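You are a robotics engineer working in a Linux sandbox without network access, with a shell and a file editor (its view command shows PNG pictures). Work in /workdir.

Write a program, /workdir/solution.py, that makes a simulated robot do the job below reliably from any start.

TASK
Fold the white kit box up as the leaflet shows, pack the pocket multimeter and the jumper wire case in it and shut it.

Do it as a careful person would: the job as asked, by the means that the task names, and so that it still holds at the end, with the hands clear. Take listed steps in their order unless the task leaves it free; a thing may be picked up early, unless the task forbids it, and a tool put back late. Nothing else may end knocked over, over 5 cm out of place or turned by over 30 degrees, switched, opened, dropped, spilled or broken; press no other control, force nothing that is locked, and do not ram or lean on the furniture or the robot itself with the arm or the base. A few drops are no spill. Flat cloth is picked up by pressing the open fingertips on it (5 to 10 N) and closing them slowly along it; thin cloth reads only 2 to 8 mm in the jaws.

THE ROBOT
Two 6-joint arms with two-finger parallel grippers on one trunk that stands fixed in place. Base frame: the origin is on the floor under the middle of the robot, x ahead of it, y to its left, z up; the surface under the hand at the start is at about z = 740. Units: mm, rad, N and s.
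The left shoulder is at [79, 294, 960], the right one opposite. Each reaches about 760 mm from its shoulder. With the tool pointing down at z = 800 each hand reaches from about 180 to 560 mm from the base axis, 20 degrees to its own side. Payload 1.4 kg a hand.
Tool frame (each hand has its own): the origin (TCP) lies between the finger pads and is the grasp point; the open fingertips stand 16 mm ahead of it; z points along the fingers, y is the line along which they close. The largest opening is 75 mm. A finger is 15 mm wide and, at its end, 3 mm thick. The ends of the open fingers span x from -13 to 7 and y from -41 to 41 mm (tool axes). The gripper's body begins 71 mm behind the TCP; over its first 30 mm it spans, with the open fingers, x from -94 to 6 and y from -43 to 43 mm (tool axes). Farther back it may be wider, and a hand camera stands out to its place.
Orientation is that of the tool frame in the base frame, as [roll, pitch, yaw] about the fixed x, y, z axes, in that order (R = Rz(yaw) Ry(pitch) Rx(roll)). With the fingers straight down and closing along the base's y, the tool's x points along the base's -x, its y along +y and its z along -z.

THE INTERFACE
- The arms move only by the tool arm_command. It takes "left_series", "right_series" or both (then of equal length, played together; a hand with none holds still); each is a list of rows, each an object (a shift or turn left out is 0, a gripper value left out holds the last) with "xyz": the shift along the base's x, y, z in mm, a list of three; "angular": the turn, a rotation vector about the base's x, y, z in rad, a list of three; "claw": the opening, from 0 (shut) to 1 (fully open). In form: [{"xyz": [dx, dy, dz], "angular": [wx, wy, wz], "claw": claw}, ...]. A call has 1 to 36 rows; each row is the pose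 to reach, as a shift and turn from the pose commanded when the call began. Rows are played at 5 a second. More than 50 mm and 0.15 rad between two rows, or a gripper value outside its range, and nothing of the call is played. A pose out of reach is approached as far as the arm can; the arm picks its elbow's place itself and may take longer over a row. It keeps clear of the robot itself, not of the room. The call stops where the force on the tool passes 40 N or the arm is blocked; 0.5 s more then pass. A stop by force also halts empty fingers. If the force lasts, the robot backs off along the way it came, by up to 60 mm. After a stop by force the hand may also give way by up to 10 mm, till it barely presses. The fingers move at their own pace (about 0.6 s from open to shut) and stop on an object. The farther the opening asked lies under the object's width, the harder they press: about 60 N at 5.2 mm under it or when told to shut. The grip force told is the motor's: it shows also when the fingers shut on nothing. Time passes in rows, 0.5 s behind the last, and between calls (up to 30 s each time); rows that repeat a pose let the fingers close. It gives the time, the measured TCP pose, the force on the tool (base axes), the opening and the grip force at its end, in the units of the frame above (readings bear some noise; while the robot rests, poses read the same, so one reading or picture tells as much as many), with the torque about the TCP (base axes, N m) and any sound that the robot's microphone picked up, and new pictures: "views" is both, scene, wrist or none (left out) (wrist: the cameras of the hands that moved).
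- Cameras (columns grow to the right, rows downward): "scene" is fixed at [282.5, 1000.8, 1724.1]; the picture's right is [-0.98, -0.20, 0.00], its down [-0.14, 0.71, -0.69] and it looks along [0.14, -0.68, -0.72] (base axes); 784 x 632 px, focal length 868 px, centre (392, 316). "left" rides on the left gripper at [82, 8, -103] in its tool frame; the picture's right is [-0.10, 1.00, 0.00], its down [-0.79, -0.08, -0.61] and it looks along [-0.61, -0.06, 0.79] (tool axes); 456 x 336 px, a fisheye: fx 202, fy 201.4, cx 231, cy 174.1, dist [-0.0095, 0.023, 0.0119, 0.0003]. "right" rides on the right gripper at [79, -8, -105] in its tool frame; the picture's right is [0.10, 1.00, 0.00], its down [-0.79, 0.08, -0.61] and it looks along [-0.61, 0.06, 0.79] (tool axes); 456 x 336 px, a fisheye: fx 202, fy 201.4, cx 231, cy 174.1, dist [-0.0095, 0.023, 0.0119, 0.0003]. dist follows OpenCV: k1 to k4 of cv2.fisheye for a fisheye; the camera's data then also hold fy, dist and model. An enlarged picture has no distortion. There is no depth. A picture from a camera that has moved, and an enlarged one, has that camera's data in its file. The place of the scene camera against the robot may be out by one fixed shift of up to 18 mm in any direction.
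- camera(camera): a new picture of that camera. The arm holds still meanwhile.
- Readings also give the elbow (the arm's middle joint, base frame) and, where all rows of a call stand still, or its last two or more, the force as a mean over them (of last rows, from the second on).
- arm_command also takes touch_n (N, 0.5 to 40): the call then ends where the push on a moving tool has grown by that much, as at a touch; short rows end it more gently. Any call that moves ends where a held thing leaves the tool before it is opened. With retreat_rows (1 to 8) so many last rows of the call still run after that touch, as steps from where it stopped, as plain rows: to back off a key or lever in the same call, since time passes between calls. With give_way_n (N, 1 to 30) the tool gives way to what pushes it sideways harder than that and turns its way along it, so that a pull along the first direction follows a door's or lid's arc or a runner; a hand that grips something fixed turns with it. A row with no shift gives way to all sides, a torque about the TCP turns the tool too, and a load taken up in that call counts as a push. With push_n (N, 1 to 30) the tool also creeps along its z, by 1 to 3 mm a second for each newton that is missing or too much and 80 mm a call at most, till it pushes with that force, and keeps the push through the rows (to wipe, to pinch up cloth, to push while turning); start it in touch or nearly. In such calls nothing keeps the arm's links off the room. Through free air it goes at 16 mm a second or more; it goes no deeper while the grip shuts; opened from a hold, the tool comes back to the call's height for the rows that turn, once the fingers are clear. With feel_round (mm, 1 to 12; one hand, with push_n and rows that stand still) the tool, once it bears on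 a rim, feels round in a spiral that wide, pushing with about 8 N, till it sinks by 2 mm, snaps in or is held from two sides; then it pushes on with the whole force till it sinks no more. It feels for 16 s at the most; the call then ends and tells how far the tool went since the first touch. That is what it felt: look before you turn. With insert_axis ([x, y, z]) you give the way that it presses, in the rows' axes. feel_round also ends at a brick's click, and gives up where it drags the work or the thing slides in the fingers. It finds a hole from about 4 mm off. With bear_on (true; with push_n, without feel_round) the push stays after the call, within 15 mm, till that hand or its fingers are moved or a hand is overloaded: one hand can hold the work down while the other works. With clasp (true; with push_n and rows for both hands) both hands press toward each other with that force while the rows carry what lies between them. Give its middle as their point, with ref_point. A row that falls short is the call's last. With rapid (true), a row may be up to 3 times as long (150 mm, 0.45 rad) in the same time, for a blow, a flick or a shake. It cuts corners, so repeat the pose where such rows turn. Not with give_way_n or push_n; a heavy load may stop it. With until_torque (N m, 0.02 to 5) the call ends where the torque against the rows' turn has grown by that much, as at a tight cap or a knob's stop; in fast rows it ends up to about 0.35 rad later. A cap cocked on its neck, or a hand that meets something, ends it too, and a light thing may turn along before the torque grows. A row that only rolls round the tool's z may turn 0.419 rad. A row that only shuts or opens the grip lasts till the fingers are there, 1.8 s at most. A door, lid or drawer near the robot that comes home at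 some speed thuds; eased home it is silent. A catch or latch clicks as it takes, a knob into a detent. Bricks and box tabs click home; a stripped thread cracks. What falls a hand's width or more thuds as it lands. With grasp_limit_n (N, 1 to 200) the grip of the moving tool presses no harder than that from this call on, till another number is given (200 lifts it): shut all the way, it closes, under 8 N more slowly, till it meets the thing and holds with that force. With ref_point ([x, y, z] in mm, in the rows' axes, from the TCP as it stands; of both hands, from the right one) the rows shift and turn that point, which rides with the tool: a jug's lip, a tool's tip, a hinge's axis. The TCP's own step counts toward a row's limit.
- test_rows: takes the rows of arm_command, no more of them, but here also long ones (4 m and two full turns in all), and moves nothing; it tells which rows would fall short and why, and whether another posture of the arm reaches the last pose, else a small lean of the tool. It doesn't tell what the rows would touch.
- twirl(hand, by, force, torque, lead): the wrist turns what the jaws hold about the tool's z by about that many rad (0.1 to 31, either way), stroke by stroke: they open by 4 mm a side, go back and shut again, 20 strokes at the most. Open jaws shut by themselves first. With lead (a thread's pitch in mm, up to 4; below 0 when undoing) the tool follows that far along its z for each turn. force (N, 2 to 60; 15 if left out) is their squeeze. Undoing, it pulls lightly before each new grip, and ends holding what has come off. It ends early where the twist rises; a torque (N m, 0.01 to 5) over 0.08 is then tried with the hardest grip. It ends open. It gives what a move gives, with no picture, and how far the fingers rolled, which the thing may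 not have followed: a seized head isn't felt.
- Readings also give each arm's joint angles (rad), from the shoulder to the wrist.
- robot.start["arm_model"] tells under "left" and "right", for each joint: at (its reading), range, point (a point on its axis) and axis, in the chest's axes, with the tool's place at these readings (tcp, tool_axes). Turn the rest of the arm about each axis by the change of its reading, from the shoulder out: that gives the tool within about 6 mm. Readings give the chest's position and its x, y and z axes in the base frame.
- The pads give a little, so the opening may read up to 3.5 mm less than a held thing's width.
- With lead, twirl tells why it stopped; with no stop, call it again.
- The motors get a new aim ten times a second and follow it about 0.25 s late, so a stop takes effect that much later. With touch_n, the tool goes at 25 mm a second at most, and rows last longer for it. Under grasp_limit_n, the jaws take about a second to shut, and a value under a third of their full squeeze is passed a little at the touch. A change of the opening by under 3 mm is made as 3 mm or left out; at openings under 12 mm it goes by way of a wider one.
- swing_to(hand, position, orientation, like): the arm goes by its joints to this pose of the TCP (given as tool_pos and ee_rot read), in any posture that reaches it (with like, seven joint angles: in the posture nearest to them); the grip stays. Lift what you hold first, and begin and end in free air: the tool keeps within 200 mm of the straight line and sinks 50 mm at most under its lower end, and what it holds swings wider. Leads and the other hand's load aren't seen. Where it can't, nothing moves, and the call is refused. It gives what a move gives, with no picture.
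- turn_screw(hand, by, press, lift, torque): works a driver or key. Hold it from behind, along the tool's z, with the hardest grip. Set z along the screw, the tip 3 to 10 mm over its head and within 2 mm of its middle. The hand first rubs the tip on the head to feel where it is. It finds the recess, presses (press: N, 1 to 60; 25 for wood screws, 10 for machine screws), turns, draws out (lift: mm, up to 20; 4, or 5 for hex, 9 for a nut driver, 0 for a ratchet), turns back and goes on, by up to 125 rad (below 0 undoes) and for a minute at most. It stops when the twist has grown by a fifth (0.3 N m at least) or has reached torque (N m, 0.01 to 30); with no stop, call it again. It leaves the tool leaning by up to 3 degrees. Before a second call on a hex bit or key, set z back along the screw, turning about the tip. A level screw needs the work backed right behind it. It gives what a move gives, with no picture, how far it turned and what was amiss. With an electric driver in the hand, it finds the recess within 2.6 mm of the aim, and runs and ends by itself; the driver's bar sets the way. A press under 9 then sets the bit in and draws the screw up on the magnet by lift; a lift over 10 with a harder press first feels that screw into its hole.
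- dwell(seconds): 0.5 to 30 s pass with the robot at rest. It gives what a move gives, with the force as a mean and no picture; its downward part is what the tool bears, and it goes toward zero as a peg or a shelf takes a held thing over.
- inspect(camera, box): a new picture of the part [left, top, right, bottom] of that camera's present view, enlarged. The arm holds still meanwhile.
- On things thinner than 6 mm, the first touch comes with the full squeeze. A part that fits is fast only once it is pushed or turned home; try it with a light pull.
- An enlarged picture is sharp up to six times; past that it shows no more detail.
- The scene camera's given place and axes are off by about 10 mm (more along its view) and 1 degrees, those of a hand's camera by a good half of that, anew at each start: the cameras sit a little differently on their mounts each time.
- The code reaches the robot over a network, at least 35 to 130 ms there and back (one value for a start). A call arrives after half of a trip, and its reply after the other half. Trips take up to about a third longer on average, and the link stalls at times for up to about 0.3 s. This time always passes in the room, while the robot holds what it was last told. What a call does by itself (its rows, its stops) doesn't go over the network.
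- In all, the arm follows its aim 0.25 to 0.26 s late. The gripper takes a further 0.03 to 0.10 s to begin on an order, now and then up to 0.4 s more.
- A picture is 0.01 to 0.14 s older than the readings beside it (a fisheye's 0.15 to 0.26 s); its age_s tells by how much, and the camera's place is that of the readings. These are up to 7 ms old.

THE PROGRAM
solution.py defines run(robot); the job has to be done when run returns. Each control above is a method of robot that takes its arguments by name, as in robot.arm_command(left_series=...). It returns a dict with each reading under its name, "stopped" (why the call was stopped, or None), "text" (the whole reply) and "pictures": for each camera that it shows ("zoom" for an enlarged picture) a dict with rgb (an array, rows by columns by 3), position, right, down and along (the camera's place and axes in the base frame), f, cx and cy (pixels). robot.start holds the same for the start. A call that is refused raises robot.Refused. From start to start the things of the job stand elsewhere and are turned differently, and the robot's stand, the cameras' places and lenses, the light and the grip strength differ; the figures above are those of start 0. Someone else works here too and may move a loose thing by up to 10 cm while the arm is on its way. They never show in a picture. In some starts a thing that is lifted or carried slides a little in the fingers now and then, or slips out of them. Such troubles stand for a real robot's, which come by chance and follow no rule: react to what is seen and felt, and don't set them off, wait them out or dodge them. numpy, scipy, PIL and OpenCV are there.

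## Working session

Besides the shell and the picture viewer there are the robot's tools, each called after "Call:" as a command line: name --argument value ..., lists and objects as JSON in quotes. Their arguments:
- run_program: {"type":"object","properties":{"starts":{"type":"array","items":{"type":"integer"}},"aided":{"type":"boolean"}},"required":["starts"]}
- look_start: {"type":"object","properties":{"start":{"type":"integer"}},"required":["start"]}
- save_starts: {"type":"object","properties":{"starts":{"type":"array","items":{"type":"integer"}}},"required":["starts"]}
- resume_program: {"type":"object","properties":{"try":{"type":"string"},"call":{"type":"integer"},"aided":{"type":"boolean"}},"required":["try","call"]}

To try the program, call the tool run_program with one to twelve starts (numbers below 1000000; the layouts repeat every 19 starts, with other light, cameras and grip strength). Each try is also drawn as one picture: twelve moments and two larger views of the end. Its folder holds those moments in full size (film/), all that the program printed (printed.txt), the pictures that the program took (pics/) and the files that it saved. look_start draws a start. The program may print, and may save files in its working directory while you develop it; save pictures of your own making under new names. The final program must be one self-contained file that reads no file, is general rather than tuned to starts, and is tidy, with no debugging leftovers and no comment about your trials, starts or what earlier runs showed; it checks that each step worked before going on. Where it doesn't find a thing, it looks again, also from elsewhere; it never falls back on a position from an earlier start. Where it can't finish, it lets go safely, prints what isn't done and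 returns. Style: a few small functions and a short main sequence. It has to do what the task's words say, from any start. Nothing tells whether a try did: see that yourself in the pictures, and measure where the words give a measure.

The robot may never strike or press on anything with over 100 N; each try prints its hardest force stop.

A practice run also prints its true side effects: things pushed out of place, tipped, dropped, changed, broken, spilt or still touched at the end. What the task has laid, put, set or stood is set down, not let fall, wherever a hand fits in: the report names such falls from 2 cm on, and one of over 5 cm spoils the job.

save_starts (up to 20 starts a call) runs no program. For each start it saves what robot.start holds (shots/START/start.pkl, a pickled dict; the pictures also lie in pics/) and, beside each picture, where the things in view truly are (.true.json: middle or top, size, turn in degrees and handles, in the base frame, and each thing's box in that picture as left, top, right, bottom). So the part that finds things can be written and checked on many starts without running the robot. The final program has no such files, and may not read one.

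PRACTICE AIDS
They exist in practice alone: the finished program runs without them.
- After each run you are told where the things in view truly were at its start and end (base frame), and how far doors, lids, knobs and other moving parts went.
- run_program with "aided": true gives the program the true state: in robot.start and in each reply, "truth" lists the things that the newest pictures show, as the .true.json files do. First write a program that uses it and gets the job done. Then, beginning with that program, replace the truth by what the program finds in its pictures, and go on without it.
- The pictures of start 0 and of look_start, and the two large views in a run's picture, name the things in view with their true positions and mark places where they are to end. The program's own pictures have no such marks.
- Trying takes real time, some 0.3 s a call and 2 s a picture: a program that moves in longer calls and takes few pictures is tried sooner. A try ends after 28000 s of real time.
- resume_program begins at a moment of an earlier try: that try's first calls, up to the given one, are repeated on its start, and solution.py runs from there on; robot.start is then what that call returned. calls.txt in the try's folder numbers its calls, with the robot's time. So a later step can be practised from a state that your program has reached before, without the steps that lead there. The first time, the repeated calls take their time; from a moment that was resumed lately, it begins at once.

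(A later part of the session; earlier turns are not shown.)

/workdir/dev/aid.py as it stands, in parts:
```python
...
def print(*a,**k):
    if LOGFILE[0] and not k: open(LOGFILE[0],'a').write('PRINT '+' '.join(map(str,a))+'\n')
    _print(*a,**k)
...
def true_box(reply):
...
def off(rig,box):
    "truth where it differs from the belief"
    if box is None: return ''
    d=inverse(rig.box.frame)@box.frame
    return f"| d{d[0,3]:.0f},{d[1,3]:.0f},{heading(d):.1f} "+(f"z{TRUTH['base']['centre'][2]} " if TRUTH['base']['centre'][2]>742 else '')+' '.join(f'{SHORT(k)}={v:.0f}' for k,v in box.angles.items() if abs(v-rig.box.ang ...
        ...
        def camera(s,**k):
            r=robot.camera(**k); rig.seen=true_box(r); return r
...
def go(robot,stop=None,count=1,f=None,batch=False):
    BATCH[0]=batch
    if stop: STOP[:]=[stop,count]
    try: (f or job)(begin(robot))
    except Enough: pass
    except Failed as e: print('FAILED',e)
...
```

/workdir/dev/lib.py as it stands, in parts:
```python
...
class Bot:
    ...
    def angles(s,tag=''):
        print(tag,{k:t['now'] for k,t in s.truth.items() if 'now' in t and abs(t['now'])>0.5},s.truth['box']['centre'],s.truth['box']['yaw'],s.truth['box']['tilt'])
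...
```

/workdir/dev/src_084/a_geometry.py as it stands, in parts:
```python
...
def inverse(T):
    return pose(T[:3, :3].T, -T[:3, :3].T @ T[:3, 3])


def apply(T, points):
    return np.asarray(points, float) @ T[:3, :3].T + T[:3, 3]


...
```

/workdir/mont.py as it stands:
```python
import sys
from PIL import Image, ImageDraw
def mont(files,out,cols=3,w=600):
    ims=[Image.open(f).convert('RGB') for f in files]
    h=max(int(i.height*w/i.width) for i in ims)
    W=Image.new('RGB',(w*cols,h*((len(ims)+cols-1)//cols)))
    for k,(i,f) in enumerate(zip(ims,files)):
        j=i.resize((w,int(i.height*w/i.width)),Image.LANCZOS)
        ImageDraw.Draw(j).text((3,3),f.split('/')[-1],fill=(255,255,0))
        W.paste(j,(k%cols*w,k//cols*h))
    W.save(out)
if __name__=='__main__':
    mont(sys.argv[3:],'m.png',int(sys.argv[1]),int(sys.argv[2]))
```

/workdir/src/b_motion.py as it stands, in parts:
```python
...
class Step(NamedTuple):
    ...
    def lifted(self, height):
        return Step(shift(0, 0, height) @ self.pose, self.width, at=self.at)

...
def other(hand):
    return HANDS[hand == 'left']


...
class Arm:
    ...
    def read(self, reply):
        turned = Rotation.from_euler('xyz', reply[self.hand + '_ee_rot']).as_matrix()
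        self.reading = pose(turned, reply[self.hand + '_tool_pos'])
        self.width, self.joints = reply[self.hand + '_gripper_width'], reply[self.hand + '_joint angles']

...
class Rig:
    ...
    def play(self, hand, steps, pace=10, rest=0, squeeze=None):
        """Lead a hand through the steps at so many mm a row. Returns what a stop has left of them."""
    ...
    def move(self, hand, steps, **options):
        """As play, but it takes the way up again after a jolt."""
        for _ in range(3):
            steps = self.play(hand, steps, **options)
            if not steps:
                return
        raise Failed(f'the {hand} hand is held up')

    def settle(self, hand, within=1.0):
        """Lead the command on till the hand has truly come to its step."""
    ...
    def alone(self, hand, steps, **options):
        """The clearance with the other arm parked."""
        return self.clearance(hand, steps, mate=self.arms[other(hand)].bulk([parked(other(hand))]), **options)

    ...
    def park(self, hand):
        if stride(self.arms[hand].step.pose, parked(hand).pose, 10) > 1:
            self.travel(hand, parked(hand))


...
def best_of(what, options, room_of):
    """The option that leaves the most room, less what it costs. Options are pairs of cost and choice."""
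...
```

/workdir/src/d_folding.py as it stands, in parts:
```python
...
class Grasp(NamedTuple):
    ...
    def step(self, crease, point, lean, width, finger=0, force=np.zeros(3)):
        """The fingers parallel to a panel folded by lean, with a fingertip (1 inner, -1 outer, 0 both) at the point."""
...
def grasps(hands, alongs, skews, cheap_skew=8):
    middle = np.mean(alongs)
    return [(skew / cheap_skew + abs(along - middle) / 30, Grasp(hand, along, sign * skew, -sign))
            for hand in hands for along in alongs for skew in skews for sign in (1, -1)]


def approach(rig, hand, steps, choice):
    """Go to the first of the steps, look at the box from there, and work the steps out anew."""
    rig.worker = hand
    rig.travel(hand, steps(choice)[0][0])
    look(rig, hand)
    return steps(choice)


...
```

```bash
cd /workdir && for s in 0 3 4; do echo == $s; grep -v '^ ' runs/085_start$s/log.txt | cut -c1-170; done
```

```text
== 0
[49.1] #10 survey 188/206s1 188/206s0 129/136s2 148/155s2 117/143s2 119/178s2 130/138s1 113/156s1 181/205s2 94/96s1 156/159s1 > 352,143,21.9 | d4,1,0.5 
nip missed 0.2
[149.0] #12 nip right side 118/123s2 118/122s1 > rs=21 350,142,21.4 | d3,1,0.4 rs=18
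[203.3] #14 bend right side 123/139s3 123/139s1 > rs=93 rfe=-34 rbe=-30 349,141,21.4 | d4,2,0.7 
[243.6] #18 aside jumper wire case  > 349,141,21.4 | d4,2,0.7 
[277.5] #22 aside pocket multimeter  > 349,141,21.4 | d4,2,0.7 
[304.7] #24 carried 162/172s1 162/172s1 > 381,57,-1.5 | d2,2,0.2 
nip missed 0.2
nip missed 0.3
STOP  ["left hand out of reach, approached as far as the arm can: row 1 (row 1: the arm can't take that pose from this posture; short by 0.0 mm and 0.07 rad)"]
STOP  ["left hand out of reach, approached as far as the arm can: row 1 (row 1: the arm can't take that pose from this posture; short by 0.0 mm and 0.105 rad)"]
[410.3] #26 nip left side 164/177s2 163/177s1 > ls=11 381,57,-1.6 | d2,1,0.4 
STOP stopped in row 8 (left hand): the force on the tool passed its limit at 40 N (the readings are from after the stop); the commanded pose is now the measured one []
STOP  ["left hand out of reach, approached as far as the arm can: row 1 (row 1: the arm can't take that pose from this posture; short by 0.0 mm and 0.052 rad)"]
STOP  ["left hand out of reach, approached as far as the arm can: row 1 (row 1: the arm can't take that pose from this posture; short by 0.0 mm and 0.07 rad)"]
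STOP  ["left hand out of reach, approached as far as the arm can: row 1 (row 1: the arm can't take that pose from this posture; short by 0.0 mm and 0.052 rad)"]
[471.8] #28 nip left side 168/184s2 169/184s1 > ls=17 384,59,-1.7 | d3,1,0.5 
STOP stopped in row 6 (left hand): the force on the tool passed its limit at 40 N (the readings are from after the stop); the commanded pose is now the measured one []
[531.9] #30 nip left side 168/181s3 168/181s1 > ls=31 393,63,-1.1 | d5,1,0.3 ls=24
[584.4] #32 bend left side 170/194s5 170/194s0 > ls=96 lfe=-43 lbe=-42 395,62,-1.1 | d3,2,0.3 
[639.0] #34 fold_ear right front ear 179/205s2 176/205s1 > rfe=89 395,63,-1.1 | d2,1,0.3 
plan fold the left front ear right 27.0 -82.0 1 55 150 1.9 joints
travel right 1.9 joints
[682.8] #36 fold_ear left front ear 190/212s2 192/212s1 > lfe=89 395,60,-0.7 | d3,3,0.6 
[751.0] #38 nip wall top 177/205s1 184/205s1 > iw=7 395,60,-0.6 | d2,3,0.4 wt=6 iw=1
[819.0] #40 nip wall top 183/202s1 184/202s1 > wt=8 iw=12 395,61,-0.5 | d2,2,0.3 iw=7
[858.4] #42 raise_front front wall 213/278s2 211/279s1 > fw=44 wt=19 iw=6 394,64,-0.4 | d3,-0,0.2 wt=7 iw=18
[943.5] #46 lock_front front wall 170/180s4 170/180s1 > fw=49 wt=49 iw=51 395,51,0.8 | d2,-1,0.5 fw=52 wt=40 iw=69
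PRINT Trying again, as the inner wall did not come down.
[979.0] #48 lock_front front wall 249/297s7 255/301s2 > rs=85 fw=14 iw=53 404,57,-4.6 | d5,2,-0.1 rfe=70 lfe=87 wt=54 iw=50
[1004.7] #50 carried 166/176s1 164/176s1 > 382,53,-2.4 | d2,2,0.4 rfe=71 lfe=88 iw=50
PRINT Trying again, as the inner wall did not come down.
[1044.0] #52 lock_front front wall 277/314s3 203/242s1 > fw=9 wt=65 iw=51 382,54,-2.5 | d2,1,0.4 lfe=87 wt=159 iw=22
PRINT Trying again, as the inner wall did not come down.
[1081.1] #54 lock_front front wall 227/251s3 226/251s1 > rs=86 fw=19 iw=54 380,55,-2.8 | d2,1,0.5 lfe=87 fw=38 wt=94 iw=22
PRINT Trying again, as the inner wall did not come down.
[1117.8] #56 lock_front front wall 246/266s4 247/266s1 > fw=7 wt=49 380,58,-3.2 | d1,-0,0.4 lfe=69 fw=3 wt=165 iw=-2
PRINT FAILED the front wall is not in its place
== 3
[48.1] #10 survey 211/222s1 209/222s0 248/262s2 201/222s1 82/89s1 214/218s2 133/141s2 140/191s1 198/216s2 119/126s1 139/153s1 > 498,265,-14.8 | d-1,3,0.1 
nip missed 0.2
nip missed 0.3
nip missed 0.5
[132.0] #12 nip left side 125/126s1 125/126s1 > ls=6 496,267,-15.5 | d-5,3,0.4 
nip missed 0.2
nip missed 0.3
[252.2] #14 nip left side 125/126s1 126/126s1 > ls=18 497,270,-15.9 | d-2,2,0.3 
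STOP  ["left hand out of reach, approached as far as the arm can: row 1 (row 1: the arm can't take that pose from this posture; short by 0.0 mm and 0.07 rad)"]
STOP  ["left hand out of reach, approached as far as the arm can: row 1 (row 1: the arm can't take that pose from this posture; short by 0.0 mm and 0.07 rad)"]
[319.3] #16 nip left side 125/127s1 127/127s1 > ls=22 499,268,-15.6 | d-2,2,0.4 
[383.4] #18 bend left side 108/111s3 110/111s1 > ls=81 lfe=-3 502,267,-16.4 | d-3,2,0.3 
PRINT Trying again, as the jumper wire case is not where it was.
plan look z[0.0,0.0,-1.0]x[-0.28,-0.96,-0.0] -32.5 joints
PRINT FAILED no room to look
== 4
[50.4] #10 survey 200/219s1 200/219s0 218/226s2 226/247s2 127/142s2 151/164s1 194/214s2 196/232s1 228/247s1 170/171s1 190/210s2 > 493,103,22.0 | d-0,-1,-0.3 
nip missed 0.2
nip missed 0.3
nip missed 0.5
[126.3] #12 nip left side 152/155s2 152/155s1 > 489,100,21.4 | d-4,-2,-0.3 
nip missed 0.2
nip missed 0.3
nip missed 0.5
[181.4] #14 nip left side 152/155s2 152/155s1 > 484,97,21.0 | d-4,-3,-0.3 ls=0
nip missed 0.2
nip missed 0.3
nip missed 0.5
[238.9] #16 nip left side 151/155s2 152/156s1 > 478,92,20.2 | d-4,-2,-0.2 ls=0
nip missed 0.2
nip missed 0.3
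nip missed 0.5
[296.8] #18 nip left side 150/154s3 150/154s1 > 470,86,19.5 | d-5,-2,-0.4 ls=0
nip missed 0.2
nip missed 0.3
nip missed 0.5
[354.5] #20 nip left side 150/155s2 150/155s1 > 464,82,18.8 | d-4,-2,-0.2 ls=0
PRINT FAILED the left side is not in its place
```

```bash
cd /workdir && sed -n '/survey/,/#14/p' runs/085_start4/log.txt | cut -c1-170 | head -22; echo; sed -n '/survey/,/#16/p' runs/085_start3/log.txt | cut -c1-170 | head -40
```

```text
[50.4] #10 survey 200/219s1 200/219s0 218/226s2 226/247s2 127/142s2 151/164s1 194/214s2 196/232s1 228/247s1 170/171s1 190/210s2 > 493,103,22.0 | d-0,-1,-0.3 
 plan raise the left side left 0 0 1 25.0 strain
 look 11 112/119s1 493,104,21.8  | d-1,-2,-0.1 
 [84.8]  rocked l [-83.4 4.2 -3.3][-109.9 4.7 1. ] e[ 10.4 -2. -10.3][-0.4 -2.3 -1. ] w26.8 F[ 4 -1 19] t[0 0 0 0 0 0] 
nip missed 0.2
 [102.3]  rocked l [-86.3 2.9 -3.1][-112.4 3.4 1.4] e[ 7.9 -3.1 -10. ][-1.1 -1.7 -0.7] w26.4 F[ 1 2 18] t[0 0 0 0 0 0] 
nip missed 0.3
 [120.4]  rocked l [-90.3 3.8 -3.2][-109.6 4.1 0.1] e[ 7.3 -2.3 -10.7][-0.9 -1.5 -0.8] w19.6 F[ 1 1 20] t[0 0 0 0 0 0] 
nip missed 0.5
 plan look z[0.1,-0.24,-0.97]x[-0.36,0.9,-0.26] 25.0 strain
[126.3] #12 nip left side 152/155s2 152/155s1 > 489,100,21.4 | d-4,-2,-0.3 
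 plan raise the left side left 0 0 1 25.0 strain
 look 13 116/119s1 487,99,21.2 ls=-2 | d-2,-2,-0.0 
 [144.3]  rocked l [-83.3 4.6 -3.6][-110.2 5.1 0.8] e[ 10.3 -1.5 -10.5][-0.6 -2.1 -0.9] w27.2 F[ 2 1 18] t[0 0 0 0 0 0] 
nip missed 0.2
 [160.9]  rocked l [-86.5 2.2 -3.1][-109.4 2.6 0.7] e[ 9.2 -3.8 -10.3][-1.2 -1.9 -0.7] w23.2 F[ 4 -1 18] t[0 0 0 0 0 0] 
nip missed 0.3
 [175.4]  rocked l [-95.3 4. -3.6][-121.7 4.2 -2.7] e[ 0.8 -2.3 -7.6][-0.3 -0.5 -0.4] w26.4 F[ 2 1 19] t[0 0 0 0 0 0] 
nip missed 0.5
 plan look z[0.09,-0.24,-0.97]x[-0.35,0.9,-0.26] 25.0 strain
[181.4] #14 nip left side 152/155s2 152/155s1 > 484,97,21.0 | d-4,-3,-0.3 ls=0

[48.1] #10 survey 211/222s1 209/222s0 248/262s2 201/222s1 82/89s1 214/218s2 133/141s2 140/191s1 198/216s2 119/126s1 139/153s1 > 498,265,-14.8 | d-1,3,0.1 
 plan raise the left side left 0 0 -1 25.0 strain
 look 11 134/150s1 499,263,-14.8  | d-2,4,0.1 
 [80.2]  rocked l [-104.7 -4.2 1.7][-86.8 -3.8 -1.3] e[11.3 2.4 -9. ][ 0.6 -2.1 1.1] w18.2 F[ 1 -1 18] t[0 0 0 0 0 0] 
nip missed 0.2
 [97.4]  rocked l [-144.8 -6. 12.3][-83.6 -5.7 -1.3] e[-6.2 0.8 -3.9][-0.5 1.1 0.4] w62.7 F[-2 1 19] t[0 0 0 0 0 0] 
 [108.0]  rocked l [-90.5 -3.2 -0.5][-90.5 -3.2 -0.5] e[ 13.8 3. -13.9][ 1.2 -3.3 0.9] w0.0 F[ 5 0 15] t[0 0 0 0 0 0] 
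nip missed 0.3
 [122.2]  rocked l [-122.7 -5.4 -0.3][-96.5 -5.1 -1.4] e[-0.2 1.4 -5.4][-0.5 -0.1 0.7] w26.2 F[ 2 0 19] t[0 0 0 0 0 0] 
nip missed 0.5
 plan look z[-0.0,-0.0,-1.0]x[0.26,0.97,-0.0] 25.0 strain
[132.0] #12 nip left side 125/126s1 125/126s1 > ls=6 496,267,-15.5 | d-5,3,0.4 
 plan raise the left side left 0 0 -1 25.0 strain
 look 13 127/144s1 493,268,-15.2 ls=6 | d-2,3,0.1 
 [154.7]  rocked l [-141. -6.1 10.7][-85.3 -5.8 -1.4] e[-5.2 0.7 -4.7][-0.5 0.8 0.4] w57.0 F[-1 0 20] t[0 0 0 0 0 0] 
 [164.9]  rocked l [-96.1 -3.9 -0.7][-96.1 -3.9 -0.7] e[ 8.4 2.4 -14.2][ 0.8 -2.5 0.6] w0.0 F[ 0 0 17] t[0 0 0 0 0 0] 
nip missed 0.2
 [180.9]  rocked l [-138.5 -4.6 9.2][-98.6 -4.4 -0.3] e[-10.3 1.8 -4.9][0.6 2.1 0.1] w41.0 F[-1 2 18] t[0 0 0 0 0 0] 
 [191.7]  rocked l [-103.1 -2.9 -0.1][-103.1 -2.9 -0.1] e[ 2. 3.4 -13.8][ 0.8 -0.4 0.8] w0.0 F[ 2 0 16] t[0 0 0 0 0 0] 
nip missed 0.3
 [208.1]  rocked l [-139.9 -4.9 10. ][-87.3 -4.9 -1.3] e[-5.7 1.7 -5. ][-0.1 0.7 0. ] w53.8 F[-1 2 19] t[0 0 0 0 0 0] 
 [219.0]  rocked l [-135.5 -4.2 16.4][-94.4 -4.3 -0.5] e[-9.2 2.3 -6. ][-0. 1.7 -0.1] w44.5 F[ 0 1 19] t[0 0 0 0 0 0] 
 [230.7]  rocked l [-134.4 -4.4 16.6][-95.1 -4.4 0.1] e[-9. 2.1 -5.7][-0.2 2.1 0. ] w42.6 F[-2 1 19] t[0 0 0 0 0 0] 
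 [242.4]  rocked l [-134.2 -4.4 16.3][-96.3 -4.5 0.7] e[-9.5 2.1 -5.5][-0.2 1.8 0. ] w41.0 F[-2 1 19] t[0 0 0 0 0 0] 
 plan look z[-0.0,-0.0,-1.0]x[0.26,0.97,-0.0] 25.0 strain
[252.2] #14 nip left side 125/126s1 126/126s1 > ls=18 497,270,-15.9 | d-2,2,0.3 
 plan raise the left side left 0 0 -1 25.0 strain
 look 15 123/138s1 496,270,-15.7 ls=19 | d-1,2,0.0 ls=16
 [273.8]  rocked l [-138.8 -5.5 9.4][-93.4 -5.5 -1.3] e[-7.9 1. -5.4][-0.1 1.8 0. ] w46.7 F[-1 2 20] t[0 0 0 0 0 0] 
 [284.1]  rocked l [-134.9 -5.4 15.8][-96.1 -5.2 -0.2] e[-9.8 1.3 -6.2][-0. 1.7 0.4] w41.9 F[-2 1 19] t[0 0 0 0 0 0] 
STOP  ["left hand out of reach, approached as far as the arm can: row 1 (row 1: the arm can't take that pose from this posture; short by 0.0 mm and 0.07 rad)"]
 [297.2]  rocked l [-134.1 -5.2 16.5][-96.7 -5. 0.8] e[-9.6 1.4 -5.4][-0. 2.1 0.3] w40.6 F[-1 0 19] t 
 [308.1]  rocked l [-133.2 -5.3 15.2][-94.1 -5.1 -0.7] e[-8. 1.3 -6.7][0.1 1.5 0.2] w42.2 F[-1 2 20] t 
STOP  ["left hand out of reach, approached as far as the arm can: row 1 (row 1: the arm can't take that pose from this posture; short by 0.0 mm and 0.07 rad)"]
 plan look z[-0.0,-0.0,-1.0]x[0.27,0.96,-0.0] 25.0 strain
[319.3] #16 nip left side 125/127s1 127/127s1 > ls=22 499,268,-15.6 | d-2,2,0.4 
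```

```bash
cd /workdir && sed -n '/survey/,/#12/p;/#24/,/#30/p' runs/085_start0/log.txt | grep -v STOP | cut -c1-150; echo; grep -v '^ ' runs/085_start1/log.txt | cut -c1-150
```

```text
[49.1] #10 survey 188/206s1 188/206s0 129/136s2 148/155s2 117/143s2 119/178s2 130/138s1 113/156s1 181/205s2 94/96s1 156/159s1 > 352,143,21.9 | d4,1,0.
 plan raise the right side left 0 0 -1 25.0 strain
 look 11 112/113s1 354,142,21.9  | d2,3,0.4 
 [82.8]  rocked l [138.7 4.5 10.1][79.1 4.6 -1.5] e[ 1.2 -2. -5. ][ 0.1 0.5 -0.1] w60.7 F[ 2 2 20] t[ 0 1 -1 1 0 0] 
 [93.1]  rocked l [90.9 5.6 -0.3][87.6 5.7 -1.3] e[-15.1 -1. -14.4][0.5 3.4 0.1] w3.4 F[ 0 -2 18] t[ 0 1 -1 1 0 0] 
nip missed 0.2
 [110.2]  rocked l [137.4 4.4 9.4][85.3 4.3 -1.3] e[ 3.6 -1.8 -5.2][-1.1 -0.1 -0.1] w53.2 F[ 2 -1 18] t[0 0 0 0 0 0] 
 [120.6]  rocked l [132.8 3.9 15.1][89.8 4. -1.5] e[ 5.9 -2.2 -6.9][-1. -0.5 -0.5] w46.1 F[ 2 0 18] t[0 0 0 0 0 0] 
 [131.8]  rocked l [132.2 3.9 14.5][91.7 4.1 -1.4] e[ 6.4 -2.2 -7.3][-1. -0.8 -0.6] w43.5 F[ 2 0 17] t[0 0 0 0 0 0] 
 [143.1]  rocked l [132. 3.9 14.4][91.8 4.1 -1.4] e[ 6.3 -2.2 -7.3][-1.1 -0.8 -0.7] w43.2 F[ 2 0 18] t[0 0 0 0 0 0] 
 plan look z[0.0,-0.0,-1.0]x[-0.37,0.93,-0.0] 23.4 joints
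[149.0] #12 nip right side 118/123s2 118/122s1 > rs=21 350,142,21.4 | d3,1,0.4 rs=18
[304.7] #24 carried 162/172s1 162/172s1 > 381,57,-1.5 | d2,2,0.2 
 plan raise the left side left 0 0 1 23.7 stand
 look 25 115/125s1 381,57,-1.9 rs=93 rfe=-33 rbe=-31 | d2,3,0.6 
 [322.4]  rocked l [-85.5 4.4 -0.5][-103.2 4.6 2.2] e[12.6 -2. -8.3][-0.2 -2.6 -0.8] w17.9 F[ 3 0 15] t[0 0 0 0 0 0] 
nip missed 0.2
 [339.0]  rocked l [-82.7 5.7 -1.2][-144.5 5.8 11.6] e[-5.8 -0.9 -4.2][ 0.5 0.2 -0.2] w63.1 F[-2 0 22] t[0 0 0 0 0 0] 
 [349.5]  rocked l [-89.6 3. -0. ][-94.7 3.1 1.6] e[ 12.2 -3.2 -12.6][-1.3 -3. -1.3] w5.4 F[ 5 -2 16] t[0 0 0 0 0 0] 
nip missed 0.3
 [366.6]  rocked l [-85.7 7.3 -1.3][-145.2 7.3 11.8] e[-7.4 0.7 -4.1][ 0.4 1. -0.1] w60.9 F[-2 -1 21] t[0 0 0 0 0 0] 
 [377.4]  rocked l [-92. 6.4 -0.4][-140.2 6.2 19.6] e[-10.3 -0.3 -4.4][0.2 1.9 0.2] w52.2 F[-2 0 21] t[0 0 0 0 0 0] 
 [391.0]  rocked l [-99.3 9.6 -0.1][-139.1 9.3 17.2] e[-13.2 2.7 -5.7][0.8 2.9 0.1] w43.4 F[-2 0 18] t 
 [404.6]  rocked l [-99.9 14.7 0.4][-139. 14.4 17.4] e[-13.5 7.6 -5.4][ 1.7 2.8 -0.3] w42.7 F[-2 1 19] t 
 plan look z[-0.01,-0.26,-0.97]x[0.03,0.97,-0.26] 25.0 strain
[410.3] #26 nip left side 164/177s2 163/177s1 > ls=11 381,57,-1.6 | d2,1,0.4 
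 plan raise the left side left 0 0 1 22.4 stand
 look 27 116/127s1 380,56,-1.8 rs=92 ls=12 rfe=-32 rbe=-31 | d3,2,0.6 
 [428.4]  rocked l [-81.1 5.6 -0.9][-138.8 6.1 10.9] e[-2.2 -0.8 -4.4][ 0.4 0.1 -0.6] w58.8 F[-1 -1 18] t[0 0 0 0 0 0] 
 [439.2]  rocked l [-92.7 6.6 -0.3][-132.7 6.7 15.7] e[-7.2 0.1 -6.2][ 0.1 1.2 -0.2] w43.0 F[-1 -1 19] t 
 [452.1]  rocked l [-93.5 7. 0.1][-132.8 7. 15.9] e[-7.6 0.4 -6. ][ 0.5 1.3 -0.1] w42.3 F[-1 -1 19] t 
 [465.2]  rocked l [-93.8 7.6 -0.3][-133.4 7.5 15.7] e[-8. 0.9 -6.3][ 0.4 1.3 -0. ] w42.7 F[-2 -1 19] t 
 plan look z[-0.01,-0.26,-0.97]x[0.03,0.97,-0.26] 25.0 strain
[471.8] #28 nip left side 168/184s2 169/184s1 > ls=17 384,59,-1.7 | d3,1,0.5 
 plan raise the left side left 0 0 1 25.0 strain
 look 29 118/123s1 384,59,-1.9 rs=92 ls=17 rfe=-32 rbe=-31 | d3,1,0.6 
 [490.4]  rocked l [-91.9 7.1 -1.1][-134.3 7.1 8.4] e[-5.1 0.5 -5.8][ 0.2 1.1 -0.1] w43.4 F[-1 1 20] t 
 [500.6]  rocked l [-91.7 6.6 -0.3][-131.5 6.7 15.3] e[-6.2 0. -6.4][ 0.3 0.8 -0.2] w42.7 F[-1 -1 18] t 
 [512.3]  rocked l [-89.4 5.3 -0.6][-129.2 5.4 14.9] e[-3.9 -1.2 -6.7][ 0.2 0.6 -0.2] w42.7 F[-1 -1 19] t 
 [524.5]  rocked l [-90.4 4.7 -0.2][-128.6 4.8 14.7] e[-4.1 -1.7 -6.6][-0.5 0.6 0. ] w41.0 F[-1 -2 19] t 
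 plan look z[-0.01,-0.26,-0.97]x[0.03,0.97,-0.26] 25.0 strain
[531.9] #30 nip left side 168/181s3 168/181s1 > ls=31 393,63,-1.1 | d5,1,0.3 ls=24

[49.2] #10 survey 165/186s1 166/186s0 132/136s1 160/166s2 104/173s1 131/153s1 130/139s1 133/196s2 146/153s2 52/53s2 121/136s2 > 264,36,-2.4 | d2,1,0.3
nip missed 0.2
nip missed 0.3
nip missed 0.5
[154.3] #12 nip right side 87/92s2 87/92s1 > rs=4 259,36,-2.9 | d2,1,0.2 
[208.6] #14 nip right side 84/90s1 85/90s1 > rs=18 256,37,-3.4 | d1,1,0.1 rs=14
[263.1] #16 nip right side 83/89s2 84/89s1 > 251,38,-3.8 | d1,1,-0.0 
[314.9] #18 bend right side 103/112s2 104/113s1 > rs=90 rfe=-23 rbe=-24 248,38,-3.4 | d2,1,0.2 
[366.0] #24 aside jumper wire case  > 248,38,-3.4 | d2,1,0.2 
[392.6] #26 carried 170/179s1 171/178s0 > 373,52,1.8 | d-2,2,0.1 
travel right -4.7 joints
[459.4] #28 nip left side 198/234s1 196/233s1 > ls=20 374,49,2.4 | d-1,3,-0.1 ls=15
[507.6] #30 bend left side 168/221s4 157/218s1 > ls=97 lfe=-44 lbe=-16 374,52,2.3 | d-1,0,0.0 lbe=-44
[545.3] #32 fold_ear right front ear 157/199s2 160/197s1 > rfe=88 374,51,2.6 | d-1,2,-0.3 lbe=-44
[588.1] #34 fold_ear left front ear 154/191s4 152/189s2 > ls=94 lfe=89 376,52,5.4 | d-0,4,0.1 ls=91 lfe=55 lbe=-44
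[656.0] #36 nip wall top 150/194s2 151/193s1 > iw=8 376,54,5.6 | d-0,2,-0.1 ls=91 lfe=55 lbe=-44 wt=5 iw=1
[724.4] #38 nip wall top 155/194s1 156/191s1 > wt=9 iw=13 376,54,5.6 | d-1,2,0.1 lfe=55 lbe=-44 wt=5 iw=10
[765.9] #40 raise_front front wall 216/269s3 211/268s1 > ls=91 fw=42 wt=25 iw=5 374,54,6.1 | d1,0,-0.0 ls=87 lfe=84 lbe=-42 fw=45 wt=6 iw=19
TEXT heard: click, click
[832.0] #44 lock_front front wall 153/170s1 152/172s0 > fw=90 wt=78 iw=101 377,53,6.3 | d-2,1,-0.2 lbe=-42 wt=81 iw=98
[882.0] #46 fold_ear left back ear 180/182s2 181/182s1 > lbe=88 377,51,5.8 | d-1,3,0.2 wt=81 iw=98
[942.7] #48 fold_ear right back ear 184/185s1 186/187s1 > rbe=88 377,51,5.8 | d-2,3,0.3 wt=81 iw=98
[998.2] #50 nip right lid wing 174/181s2 176/181s1 > rlw=21 377,51,5.9 | d-2,3,0.3 fw=90 wt=80 rlw=16
[1034.5] #52 carried 162/165s1 161/165s0 > 379,56,1.0 | d-2,4,0.2 wt=80 rlw=16
[1095.0] #54 bend right lid wing 144/146s2 144/145s0 > rlw=82 378,58,1.6 | d-2,2,-0.1 fw=90 wt=80
[1134.3] #56 bend right lid wing 142/143s1 142/143s0 > 378,59,1.8 | d-1,1,0.0 
[1174.8] #58 bend right lid wing 146/146s1 146/146s0 > 377,59,1.8 | d-1,1,-0.1 rbe=87 lbe=87 fw=90
[1214.4] #60 bend right lid wing 143/145s1 142/145s0 > 378,59,2.0 | d-1,1,0.0 rbe=87 lbe=87 fw=90
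[1255.2] #62 bend right lid wing 143/146s1 144/146s0 > 377,59,1.9 | d-1,1,0.1 rbe=87 lbe=87 fw=90
PRINT FAILED the right lid wing is not in its place
```

```bash
cd /workdir && awk '$2>50.0 && $2<51.5' runs/085_start4/calls.txt; cat > dev/x_nip.py <<'EOF'
def nip_test(rig, name, trials, gap=6, pics=()):
    depth, alongs, hands, rock = EDGES[name]
    width = min(depth + gap + 20, WIDEST - 2)
    pin, level = np.array([depth + gap - width, CARD / 2, 0]), 90 - np.degrees(CARD / width)
    def steps(grasp):
        down = grasp.step(rig.box.crease(name), pin, level - 1, width, 1)
        return [down.lifted(50), down.lifted(8), down.lifted(-5), down._replace(force=-20*Z)], []
    grasp = best_of('raise the ' + name, grasps(hands, alongs, (0, 12, 24), 2), lambda g: rig.alone(g.hand, steps(g)[0]))
    hand, arm = grasp.hand, rig.arms[grasp.hand]
    rig.park(other(hand))
    for k,(force, share, close, squeeze) in enumerate(trials):
        (above, near, landing, _), _ = approach(rig, hand, steps, grasp)
        crease = rig.box.crease(name); out=[]
        def note(tag):
            C=inverse(crease); tips=sorted([apply(C@arm.pose,(0,s*arm.width/2,16))[:2].round(1).tolist() for s in (1,-1)])
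            out.append(f"{tag} w{arm.width} g{rig.reply[hand+'_gripper_force']:.0f} {tips}".replace(', ',','))
            if k in pics: rig.robot.inspect(camera=hand, box=[130,110,330,240])
        def at(lean, w, share):
            s=grasp.step(crease, pin, level + lean, w, 1, -force*Z)
            return s._replace(at=s.at*(1,1-2*share,1))
        rig.move(hand, [above, near], pace=20, rest=1, squeeze=FIRM)
        rig.settle(hand)
        rig.move(hand, [landing], pace=4)
        rig.move(hand, [at(-1,width,share)], pace=14); note('P')
        if close: rig.move(hand, [at(-1,width-gap,share)._replace(width=width-close)], pace=14, rest=3); note('C')
        rig.play(hand, [at(-1,width-gap,share)._replace(width=0)], pace=14, rest=5, squeeze=squeeze); note('S')
        rig.play(hand, [at(2,width-gap,0)._replace(width=0),at(5,width-gap,0)._replace(width=0)], pace=4, rest=3); note('R')
        t=true_box(rig.robot.camera(camera=hand))
        rig.play(hand, [arm.step._replace(width=min(arm.width + 10, WIDEST))], rest=1)
        rig.move(hand, [arm.step.lifted(0), arm.step.lifted(45)], pace=20)
        print((force,share,close,squeeze),*out,'true',round(t.angles[name],1),off(rig,t)[:16])
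EOF
cat > solution.py <<'EOF'
exec(open('/workdir/dev/aid.py').read())
exec(open('/workdir/dev/x_nip.py').read())
def run(robot):
    go(robot,f=lambda rig: nip_test(rig,'left side',[(20,.35,12,10),(20,.35,0,10),(20,.5,12,14),(26,.35,12,14)],pics=(0,)))
EOF
```

```text
31 50.4 s dwell
32 50.5 s camera
```

Call:
resume_program --try "085_start4" --call 32 --aided true

```text
start 4: the program ran to its end; ended at 150 s after 60 calls; force stops 0; side effects: none; picture: runs/086_start4/film.png
truly, at the start (base frame, mm): white kit box middle [493.0, 102.0, 741.0], turned 22.0 degrees; pocket multimeter middle [454.0, -315.0, 751.0], turned 154.0 degrees; white kit box inside top [492.0, 103.0, 743.0], turned 22.0 degrees; jumper wire case middle [720.0, -138.0, 749.0], turned 144.0 degrees; white kit box lid flap middle [381.0, 381.0, 741.0], turned to 0.0 degrees (shut 90.0, open 0.0); white kit box lid middle [417.0, 292.0, 741.0], turned to 0.0 degrees (shut 90.0, open 0.0); white kit box right lid wing middle [518.0, 336.0, 741.0], turned to 0.0 degrees (shut 90.0, open 0.0); white kit box left lid wing middle [313.0, 255.0, 741.0], turned to 0.0 degrees (shut 90.0, open 0.0); white kit box back wall middle [454.0, 200.0, 741.0], turned to -0.0 degrees (shut 90.0, open 0.0); white kit box right back ear middle [565.0, 243.0, 741.0], turned to 0.0 degrees (shut 90.0, open 0.0); white kit box left back ear middle [342.0, 155.0, 741.0], turned to 0.0 degrees (shut 90.0, open 0.0)
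truly, at the end (base frame, mm): white kit box middle [488.0, 99.0, 741.0], turned 21.0 degrees; pocket multimeter middle [454.0, -315.0, 751.0], turned 154.0 degrees; white kit box inside top [487.0, 101.0, 743.0], turned 21.0 degrees; jumper wire case middle [720.0, -138.0, 749.0], turned 144.0 degrees; white kit box left side middle [376.0, 56.0, 742.0], turned to 0.8 degrees (shut 90.0, open 0.0); white kit box left back ear middle [338.0, 153.0, 742.0], turned to 0.6 degrees (shut 90.0, open 0.0); white kit box left front ear middle [415.0, -44.0, 742.0], turned to 0.6 degrees (shut 90.0, open 0.0); white kit box front wall middle [526.0, 1.0, 742.0], turned to 0.3 degrees (shut 90.0, open 0.0); white kit box back wall middle [450.0, 197.0, 742.0], turned to 0.2 degrees (shut 90.0, open 0.0); white kit box wall top middle [535.0, -24.0, 742.0], turned to -0.0 degrees (shut 90.0, open 0.0); white kit box inner wall middle [545.0, -49.0, 742.0], turned to -0.0 degrees (shut 90.0, open 0.0); white kit box left lid wing middle [310.0, 254.0, 742.0], turned to 0.0 degrees (shut 90.0, open 0.0); white kit box right side middle [600.0, 143.0, 741.0], turned to -0.0 degrees (shut 90.0, open 0.0); white kit box lid middle [413.0, 291.0, 742.0], turned to -0.2 degrees (shut 90.0, open 0.0); white kit box right back ear middle [562.0, 240.0, 742.0], turned to 0.0 degrees (shut 90.0, open 0.0); white kit box right front ear middle [638.0, 43.0, 742.0], turned to 0.5 degrees (shut 90.0, open 0.0)
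truly, parts that move: white kit box lid flap turns from 90 (shut) to 0 (open) degrees: 0 at the start, 0 to 0 on the way, 0 at the end; white kit box lid turns from 90 (shut) to 0 (open) degrees: 0 at the start, -0.2 to 0 on the way, -0.2 at the end; white kit box right lid wing turns from 90 (shut) to 0 (open) degrees: 0 at the start, 0 to 0 on the way, 0 at the end; white kit box left lid wing turns from 90 (shut) to 0 (open) degrees: 0 at the start, 0 to 0 on the way, 0 at the end; white kit box back wall turns from 90 (shut) to 0 (open) degrees: -0 at the start, -0 to 0.2 on the way, 0.2 at the end; white kit box right back ear turns from 90 (shut) to 0 (open) degrees: 0 at the start, 0 to 0 on the way, 0 at the end; white kit box left back ear turns from 90 (shut) to 0 (open) degrees: 0 at the start, 0 to 0.6 on the way, 0.6 at the end; white kit box left side turns from 90 (shut) to 0 (open) degrees: 0 at the start, 0 to 7 on the way, 0.8 at the end
(20, 0.35, 12, 10) P w74.8 g0 [[-16.6,-5.4],[58.1,-7.6]] C w62.0 g8 [[-12.5,-5.5],[49.4,-7.6]] S w62.0 g7 [[-12.5,-5.6],[49.4,-7.7]] R w61.6 g6 [[-13.3,-5.7],[48.2,-2.7]] true 6.1 | d-3,-2,-0.1 ls
(20, 0.35, 0, 10) P w71.6 g0 [[-16.6,-5.6],[55.0,-7.8]] S w60.8 g17 [[-12.8,-5.8],[48.0,-7.9]] R w59.2 g10 [[-11.4,-5.9],[47.7,-3.1]] true 6.6 | d-2,-2,-0.1 ls
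(20, 0.5, 12, 14) P w72.8 g0 [[-17.4,-4.8],[55.3,-7.6]] C w62.0 g5 [[-12.3,-5.5],[49.7,-7.8]] S w54.8 g11 [[-7.2,-5.5],[47.6,-7.7]] R w54.8 g10 [[-7.0,-5.6],[47.7,-2.4]] true 7.0 | d-2,-2,-0.2 ls
(26, 0.35, 12, 14) P w72.4 g0 [[-15.3,-7.6],[57.1,-9.5]] C w63.6 g14 [[-12.6,-7.4],[51.0,-9.3]] S w63.6 g13 [[-12.6,-7.4],[51.0,-9.3]] R w63.2 g11 [[-13.3,-7.6],[49.8,-4.5]] true 6.3 | d-3,-2,-0.3 ls
```

```bash
cd /workdir && sed -n '/#52/,/#56/p' runs/085_start1/log.txt | cut -c1-170; echo; sed -n '/#32/,/#34/p' runs/085_start1/log.txt | cut -c1-170; echo;  sed -n '/#40/,/#46/p' runs/085_start0/log.txt | cut -c1-190; echo; sed -n '/#18/,$p' runs/085_start3/log.txt | cut -c1-170
```

```text
[1034.5] #52 carried 162/165s1 161/165s0 > 379,56,1.0 | d-2,4,0.2 wt=80 rlw=16
 plan bend the right lid wing left 80 0 -1 8.8 leaflet
 plan hold the box z[-0.01,0.71,-0.71]x[-1.0,-0.02,-0.0] 24.6 strain
 look 53 175/193s1 378,58,0.8 rs=91 ls=92 rfe=88 lfe=88 rbe=86 lbe=87 fw=91 wt=78 iw=101 rlw=15 | d-1,2,0.3 wt=80
 [1072.7]  pinched l [ 93.7 208.8 28.1][ 91.6 208.8 28.3] e[-1.7 0.8 -4.5][0.1 0.3 0.2] w2.1 F[ 0 0 -2] t 
 [1077.0] in l [ 71.5 209.3 21.2][ 58.5 209.3 13.2] e[-5.9 1.2 -3.8][-0.2 1.2 0.2] w15.3 F[4 0 2] t | d-2,2,0.7 wt=80 rlw=126
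 [1089.0] peak l [ 48.6 209.5 3. ][ 26.8 209.4 3.5] e[-17.5 1.3 -10.1][0. 3.3 0.3] w21.8 F[ 1 0 11] t | d-2,2,0.7 wt=80 rlw=172
 plan look z[0.0,-0.0,-1.0]x[-0.01,1.0,-0.0] 25.0 strain
[1095.0] #54 bend right lid wing 144/146s2 144/145s0 > rlw=82 378,58,1.6 | d-2,2,-0.1 fw=90 wt=80
 plan bend the right lid wing left 65 0 -1 25.0 strain
 look 55 165/192s1 378,59,1.5 rs=91 ls=92 rfe=88 lfe=88 rbe=85 lbe=86 fw=92 wt=78 iw=101 rlw=84 | d-1,1,-0.0 fw=90 wt=80
 [1111.8]  pinched l [ 94.5 223.4 26.6][ 92.2 223.4 26.9] e[-0.3 0.2 1.4][0.2 0.1 0.1] w2.3 F[0 0 0] t 
 [1116.3] in l [ 61.5 224.8 13.8][ 48. 224.9 6.1] e[-15.6 1.8 -10.9][-0. 3.2 0. ] w15.5 F[ 2 -1 2] t | d-1,1,0.2 fw=90 wt=80 rlw=154
 [1128.3] peak l [ 44.5 224.6 -1.3][ 23.5 224.5 -0.6] e[-21. 1.4 -14.4][0. 4. 0.1] w21.0 F[1 0 8] t | d-1,1,0.3 fw=90 wt=80 rlw=103
 plan look z[0.0,-0.0,-1.0]x[-0.03,1.0,-0.0] 25.0 strain
[1134.3] #56 bend right lid wing 142/143s1 142/143s0 > 378,59,1.8 | d-1,1,0.0 

[545.3] #32 fold_ear right front ear 157/199s2 160/197s1 > rfe=88 374,51,2.6 | d-1,2,-0.3 lbe=-44
 plan fold the left front ear right 27.0 -82.0 1 55 150 15.2 joints
 look 33 90/106s2 375,53,2.0 rs=91 ls=96 rfe=88 lfe=-44 rbe=-24 lbe=-16 | d-1,-0,0.3 lbe=-44
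 [575.4] peak r [-61.7 -72. 31. ][-50.5 -82.4 31.4] e[ 21.7 -27. 3.5][ -5.5 -4.2 -12.7] w15.3 F[ 6 -5 0] t | d1,3,3.6 ls=93 lfe=94 lbe=-44
 plan look z[-0.01,0.26,-0.97]x[0.03,-0.97,-0.26] 25.0 strain
[588.1] #34 fold_ear left front ear 154/191s4 152/189s2 > ls=94 lfe=89 376,52,5.4 | d-0,4,0.1 ls=91 lfe=55 lbe=-44

[819.0] #40 nip wall top 183/202s1 184/202s1 > wt=8 iw=12 395,61,-0.5 | d2,2,0.3 iw=7
 plan raise the front wall right 0 0 1 25.0 strain
 look 41 153/172s1 395,62,-0.9 rs=92 ls=93 rfe=89 lfe=90 rbe=-31 lbe=-44 wt=9 iw=12 | d2,1,0.7 lfe=87 wt=6 iw=18
 [837.6]  pinched r [ -7.4 -132.1 36.5][ -7.4 -134.5 36.3] e[-0.9 -1.6 -0.6][-0.1 0.1 0.3] w2.4 F[-2 -2 0] t 
 [847.7] peak r [ -7.2 -76.2 82.4][ -7.2 -78.6 82.8] e[-0.7 0.1 -4.6][-0.4 -0.1 0.5] w2.4 F[-1 -4 -2] t | d2,2,0.7 z745.0 fw=81 wt=6 iw=12
 plan look z[0.0,0.26,-0.97]x[-0.01,-0.97,-0.26] 25.0 strain
[858.4] #42 raise_front front wall 213/278s2 211/279s1 > fw=44 wt=19 iw=6 394,64,-0.4 | d3,-0,0.2 wt=7 iw=18
 plan roll the wall over right -45 0 1 8.8 arm
 look 43 159/263s1 395,62,-0.6 rs=92 ls=94 rfe=89 lfe=90 rbe=-32 lbe=-44 fw=44 wt=20 iw=6 | d2,1,0.4 wt=7 iw=18
 [871.3] over r [ 37.9 -50.1 28.2][ 38. -98. 28.4] e[-0.6 2.6 -9.2][-0.3 -0.1 0.1] w47.9 F[0 1 5] t | d2,2,0.4 fw=90 wt=30 iw=102
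 [877.6] squeezed r [ 37.6 -73. 6.2][ 37.6 -81.2 6.3] e[-1. 2.1 -3.2][-0.4 -0.5 0.1] w8.2 F[ 1 2 17] t | d2,2,0.5 fw=91 wt=57 iw=122
 plan prop the inner wall 40 16.3 arm
 look 44 99/117s1 395,60,-0.9 rs=92 ls=94 rfe=89 lfe=90 rbe=-32 lbe=-44 fw=94 wt=60 iw=120 | d2,3,0.8 fw=91
 [889.0] propped l [-55.2 -59.2 -2.8][-51.9 -68.2 6.1] e[-7.5 2.7 -8.1][ 1.7 1.1 -0.1] w13.1 F[-1 4 21] t | d2,3,0.9 fw=91
 plan press the wall home -45 0 0 -55 24.4 arm
 look 45 136/137s2 394,60,-0.6 rs=93 ls=91 rfe=89 lfe=90 rbe=-32 lbe=-43 fw=95 wt=59 iw=120 | d3,3,0.6 fw=90
 [904.4] press r [-54.1 -74.2 43.7][-54.1 -74.2 43.7] e[-5.2 -4.2 -9.3][-1.1 0.6 0.3] w0.0 F[ 1 -1 21] t[0 0 0 0 0 0] | d3,2,0.5 fw=90 wt=70 iw=109
 [906.8] push l [-54.7 -59. -2.8][-50.9 -69.5 8. ] e[-7.1 1.9 -7.3][ 0.9 0.9 -0.4] w15.5 F[ 0 3 21] t | d3,2,0.5 fw=90 wt=70 iw=110
 [913.7] push l [-55.2 -58.6 -2.9][-51.1 -70. 8.7] e[-7.5 1.9 -7. ][ 0.9 1. -0.2] w16.7 F[ 0 3 19] t | d3,2,0.6 fw=90 wt=70 iw=110
 [920.7] push l [-55.2 -55.9 -2.7][-49.8 -70.5 12.5] e[-6.8 3.1 -5.1][ 0.4 1.2 -0.3] w21.8 F[ 0 5 20] t | d3,2,0.6 fw=90 wt=70 iw=110
 [923.2] push l [-55.2 -56. -2.7][-49.8 -70.6 12.5] e[-6.8 3. -5.1][ 0.4 1.2 -0.3] w21.8 F[ 1 5 21] t | d3,2,0.7 fw=90 wt=70 iw=110
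 [930.1] push l [-55.3 -54.3 -2.5][-49.1 -71.3 15.1] e[-6.5 3.5 -3.7][ 0.4 1.2 -0.5] w25.3 F[ 0 7 23] t | d2,2,0.7 fw=90 wt=70 iw=110
 plan look z[0.0,0.26,-0.97]x[-0.01,-0.97,-0.26] 25.0 strain
[943.5] #46 lock_front front wall 170/180s4 170/180s1 > fw=49 wt=49 iw=51 395,51,0.8 | d2,-1,0.5 fw=52 wt=40 iw=69

[383.4] #18 bend left side 108/111s3 110/111s1 > ls=81 lfe=-3 502,267,-16.4 | d-3,2,0.3 
 plan carry the jumper wire case @360,-220,-135 1 30 0 0 25.0 strain
 item jumper wire case [552.  -5. -21.] 0.4
PRINT Trying again, as the jumper wire case is not where it was.
plan look z[0.0,0.0,-1.0]x[-0.28,-0.96,-0.0] -32.5 joints
PRINT FAILED no room to look
```

```bash
cd /workdir && sed -n '/#40/,/#44/p' runs/085_start1/log.txt | cut -c1-190; sed -n '/#42/,/#44/p' runs/084_start15/log.txt | cut -c1-170
```

```text
[765.9] #40 raise_front front wall 216/269s3 211/268s1 > ls=91 fw=42 wt=25 iw=5 374,54,6.1 | d1,0,-0.0 ls=87 lfe=84 lbe=-42 fw=45 wt=6 iw=19
 plan roll the wall over right -45 0 1 8.2 arm
 plan hold the box z[0.08,-0.7,-0.71]x[-0.99,-0.11,-0.0] 22.4 right back ear
 look 41 106/212s2 376,54,5.8 rs=92 ls=90 rfe=88 lfe=88 rbe=-23 lbe=-17 fw=42 wt=24 iw=5 | d-1,0,0.3 ls=87 lfe=84 lbe=-42 fw=45 wt=6 iw=19
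 [786.0] over r [ 39.2 -52.5 29.6][ 39.1 -100. 29.6] e[ 0.6 0.3 -7.9][-0. 0. -0.1] w47.5 F[-3 -2 5] t | d-1,0,0.3 ls=86 lbe=-42 fw=89 wt=24 iw=105
 [792.0] squeezed r [ 38.4 -74.2 10.9][ 38.4 -82.4 11. ] e[-0.1 1. 1.5][-0.5 -0.3 0. ] w8.2 F[ 2 2 17] t | d-1,0,0.3 lbe=-42 fw=91 wt=57 iw=122
 plan prop the inner wall 10 10.2 arm
 look 42 80/87s1 376,54,5.6 rs=92 ls=89 rfe=88 lfe=88 rbe=-23 lbe=-17 fw=92 wt=61 iw=120 | d-1,-0,0.5 lbe=-42 wt=58
 [803.2] propped l [-51.7 -63.2 -1.8][-51.7 -70.8 8.5] e[-1.7 0.3 -7.5][ 1.3 -0.2 0.2] w12.8 F[ 0 -1 18] t | d-1,-0,0.6 lbe=-42 wt=58
 plan press the wall home 0 0 0 -55 25.0 strain
 look 43 111/111s1 376,55,6.0 rs=93 ls=90 rfe=88 lfe=88 rbe=-23 lbe=-17 fw=92 wt=60 iw=120 | d-2,-1,0.2 rs=90 lbe=-42 wt=57
 [816.7] press r [ -7.9 -72.1 43.3][ -7.9 -72.1 43.3] e[-3.8 -2.1 -9.7][-1.3 0.9 0.3] w0.0 F[ 1 0 22] t[0 1 0 0 0 0] | d-1,-1,0.2 rs=90 lbe=-42 wt=70 iw=108
TEXT heard: click, click
 [819.0] push l [-53.4 -63. -2. ][-53.4 -72.6 11.3] e[-2. 0.2 -6.3][1.1 0. 0.3] w16.4 F[-1 0 18] t | d-2,-1,0.2 rs=90 lbe=-42 wt=82 iw=98
 plan look z[-0.03,0.26,-0.97]x[0.1,-0.96,-0.26] 25.0 strain
[832.0] #44 lock_front front wall 153/170s1 152/172s0 > fw=90 wt=78 iw=101 377,53,6.3 | d-2,1,-0.2 lbe=-42 wt=81 iw=98
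[882.2] #42 nip right lid wing 181/183s2 180/184s1 > rlw=22 382,58,-0.9 | d4,3,0.8 fw=90 rlw=0
 plan bend the right lid wing left 65 0 -1 53.0 joints
 look 43 159/173s1 382,60,-0.8 rs=92 ls=91 rfe=90 lfe=91 rbe=86 lbe=87 fw=93 wt=78 iw=101 rlw=17 | d4,0,0.7 fw=90
 [901.9]  pinched l [ 96.4 222.1 24.3][ 92.6 222.1 24.7] e[ 0.3 -1. -6.4][-0.2 0.4 0. ] w3.8 F[ 2 -2 -1] t 
 [906.5] in l [ 70.6 224.2 20.1][ 57.5 224.1 12. ] e[-6.7 1. -4.7][-0.2 1.2 0.2] w15.4 F[4 1 1] t | d3,1,1.6 fw=90 rlw=124
 [918.5] peak l [ 52.1 224.2 1.9][ 30. 224.1 2.1] e[-14.4 0.8 -11.2][0.4 2.6 0.3] w22.1 F[ 0 0 10] t | d3,1,1.7 fw=90 rlw=172
 plan look z[-0.0,-0.0,-1.0]x[0.01,1.0,-0.0] 32.7 joints
[924.7] #44 bend right lid wing 179/181s2 179/181s0 > rlw=102 380,61,0.4 | d4,0,0.4 fw=90
```

```bash
cd /workdir && grep -h " item \| leaflet" runs/085_*/log.txt | grep -v plan | cut -c1-80; ls runs/085_start3/pics/*.png | tail -1; python mont.py 2 600 $(ls runs/085_start3/pics/*.png | tail -1) runs/085_start3/film/11*
```

```text
 leaflet [609. 256. -13.] 0.6
 item jumper wire case [459. -92. -75.] 0.6
 item pocket multimeter [ 303. -146.   38.] 0.7
 item jumper wire case [459. -92. -79.] 0.6
 item jumper wire case [ 378. -260.  -45.] 0.6
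 item pocket multimeter [ 303. -149.   38.] 0.6
 item pocket multimeter [ 276. -224.  -45.] 0.6
 leaflet [561. 109.  11.] 0.7
 item jumper wire case [ 486. -212.   36.] 0.6
 item pocket multimeter [ 324. -245.   76.] 0.6
 item jumper wire case [ 483. -215.   37.] 0.4
 item jumper wire case [ 435. -302.  135.] 0.3
 item jumper wire case [  60. -560.  225.] 0.0
 item jumper wire case [ 435. -302.  135.] 0.5
 leaflet [687. 226.  -3.] 0.6
 item jumper wire case [555.  -8. -31.] 0.6
 item pocket multimeter [ 417. -125.   33.] 0.7
 item jumper wire case [552.  -5. -21.] 0.4
 leaflet [705. 208.  -5.] 0.6
 item jumper wire case [ 726. -131.  -41.] 0.6
 item pocket multimeter [ 459. -311.  -25.] 0.7
runs/085_start3/pics/224_right.png
```

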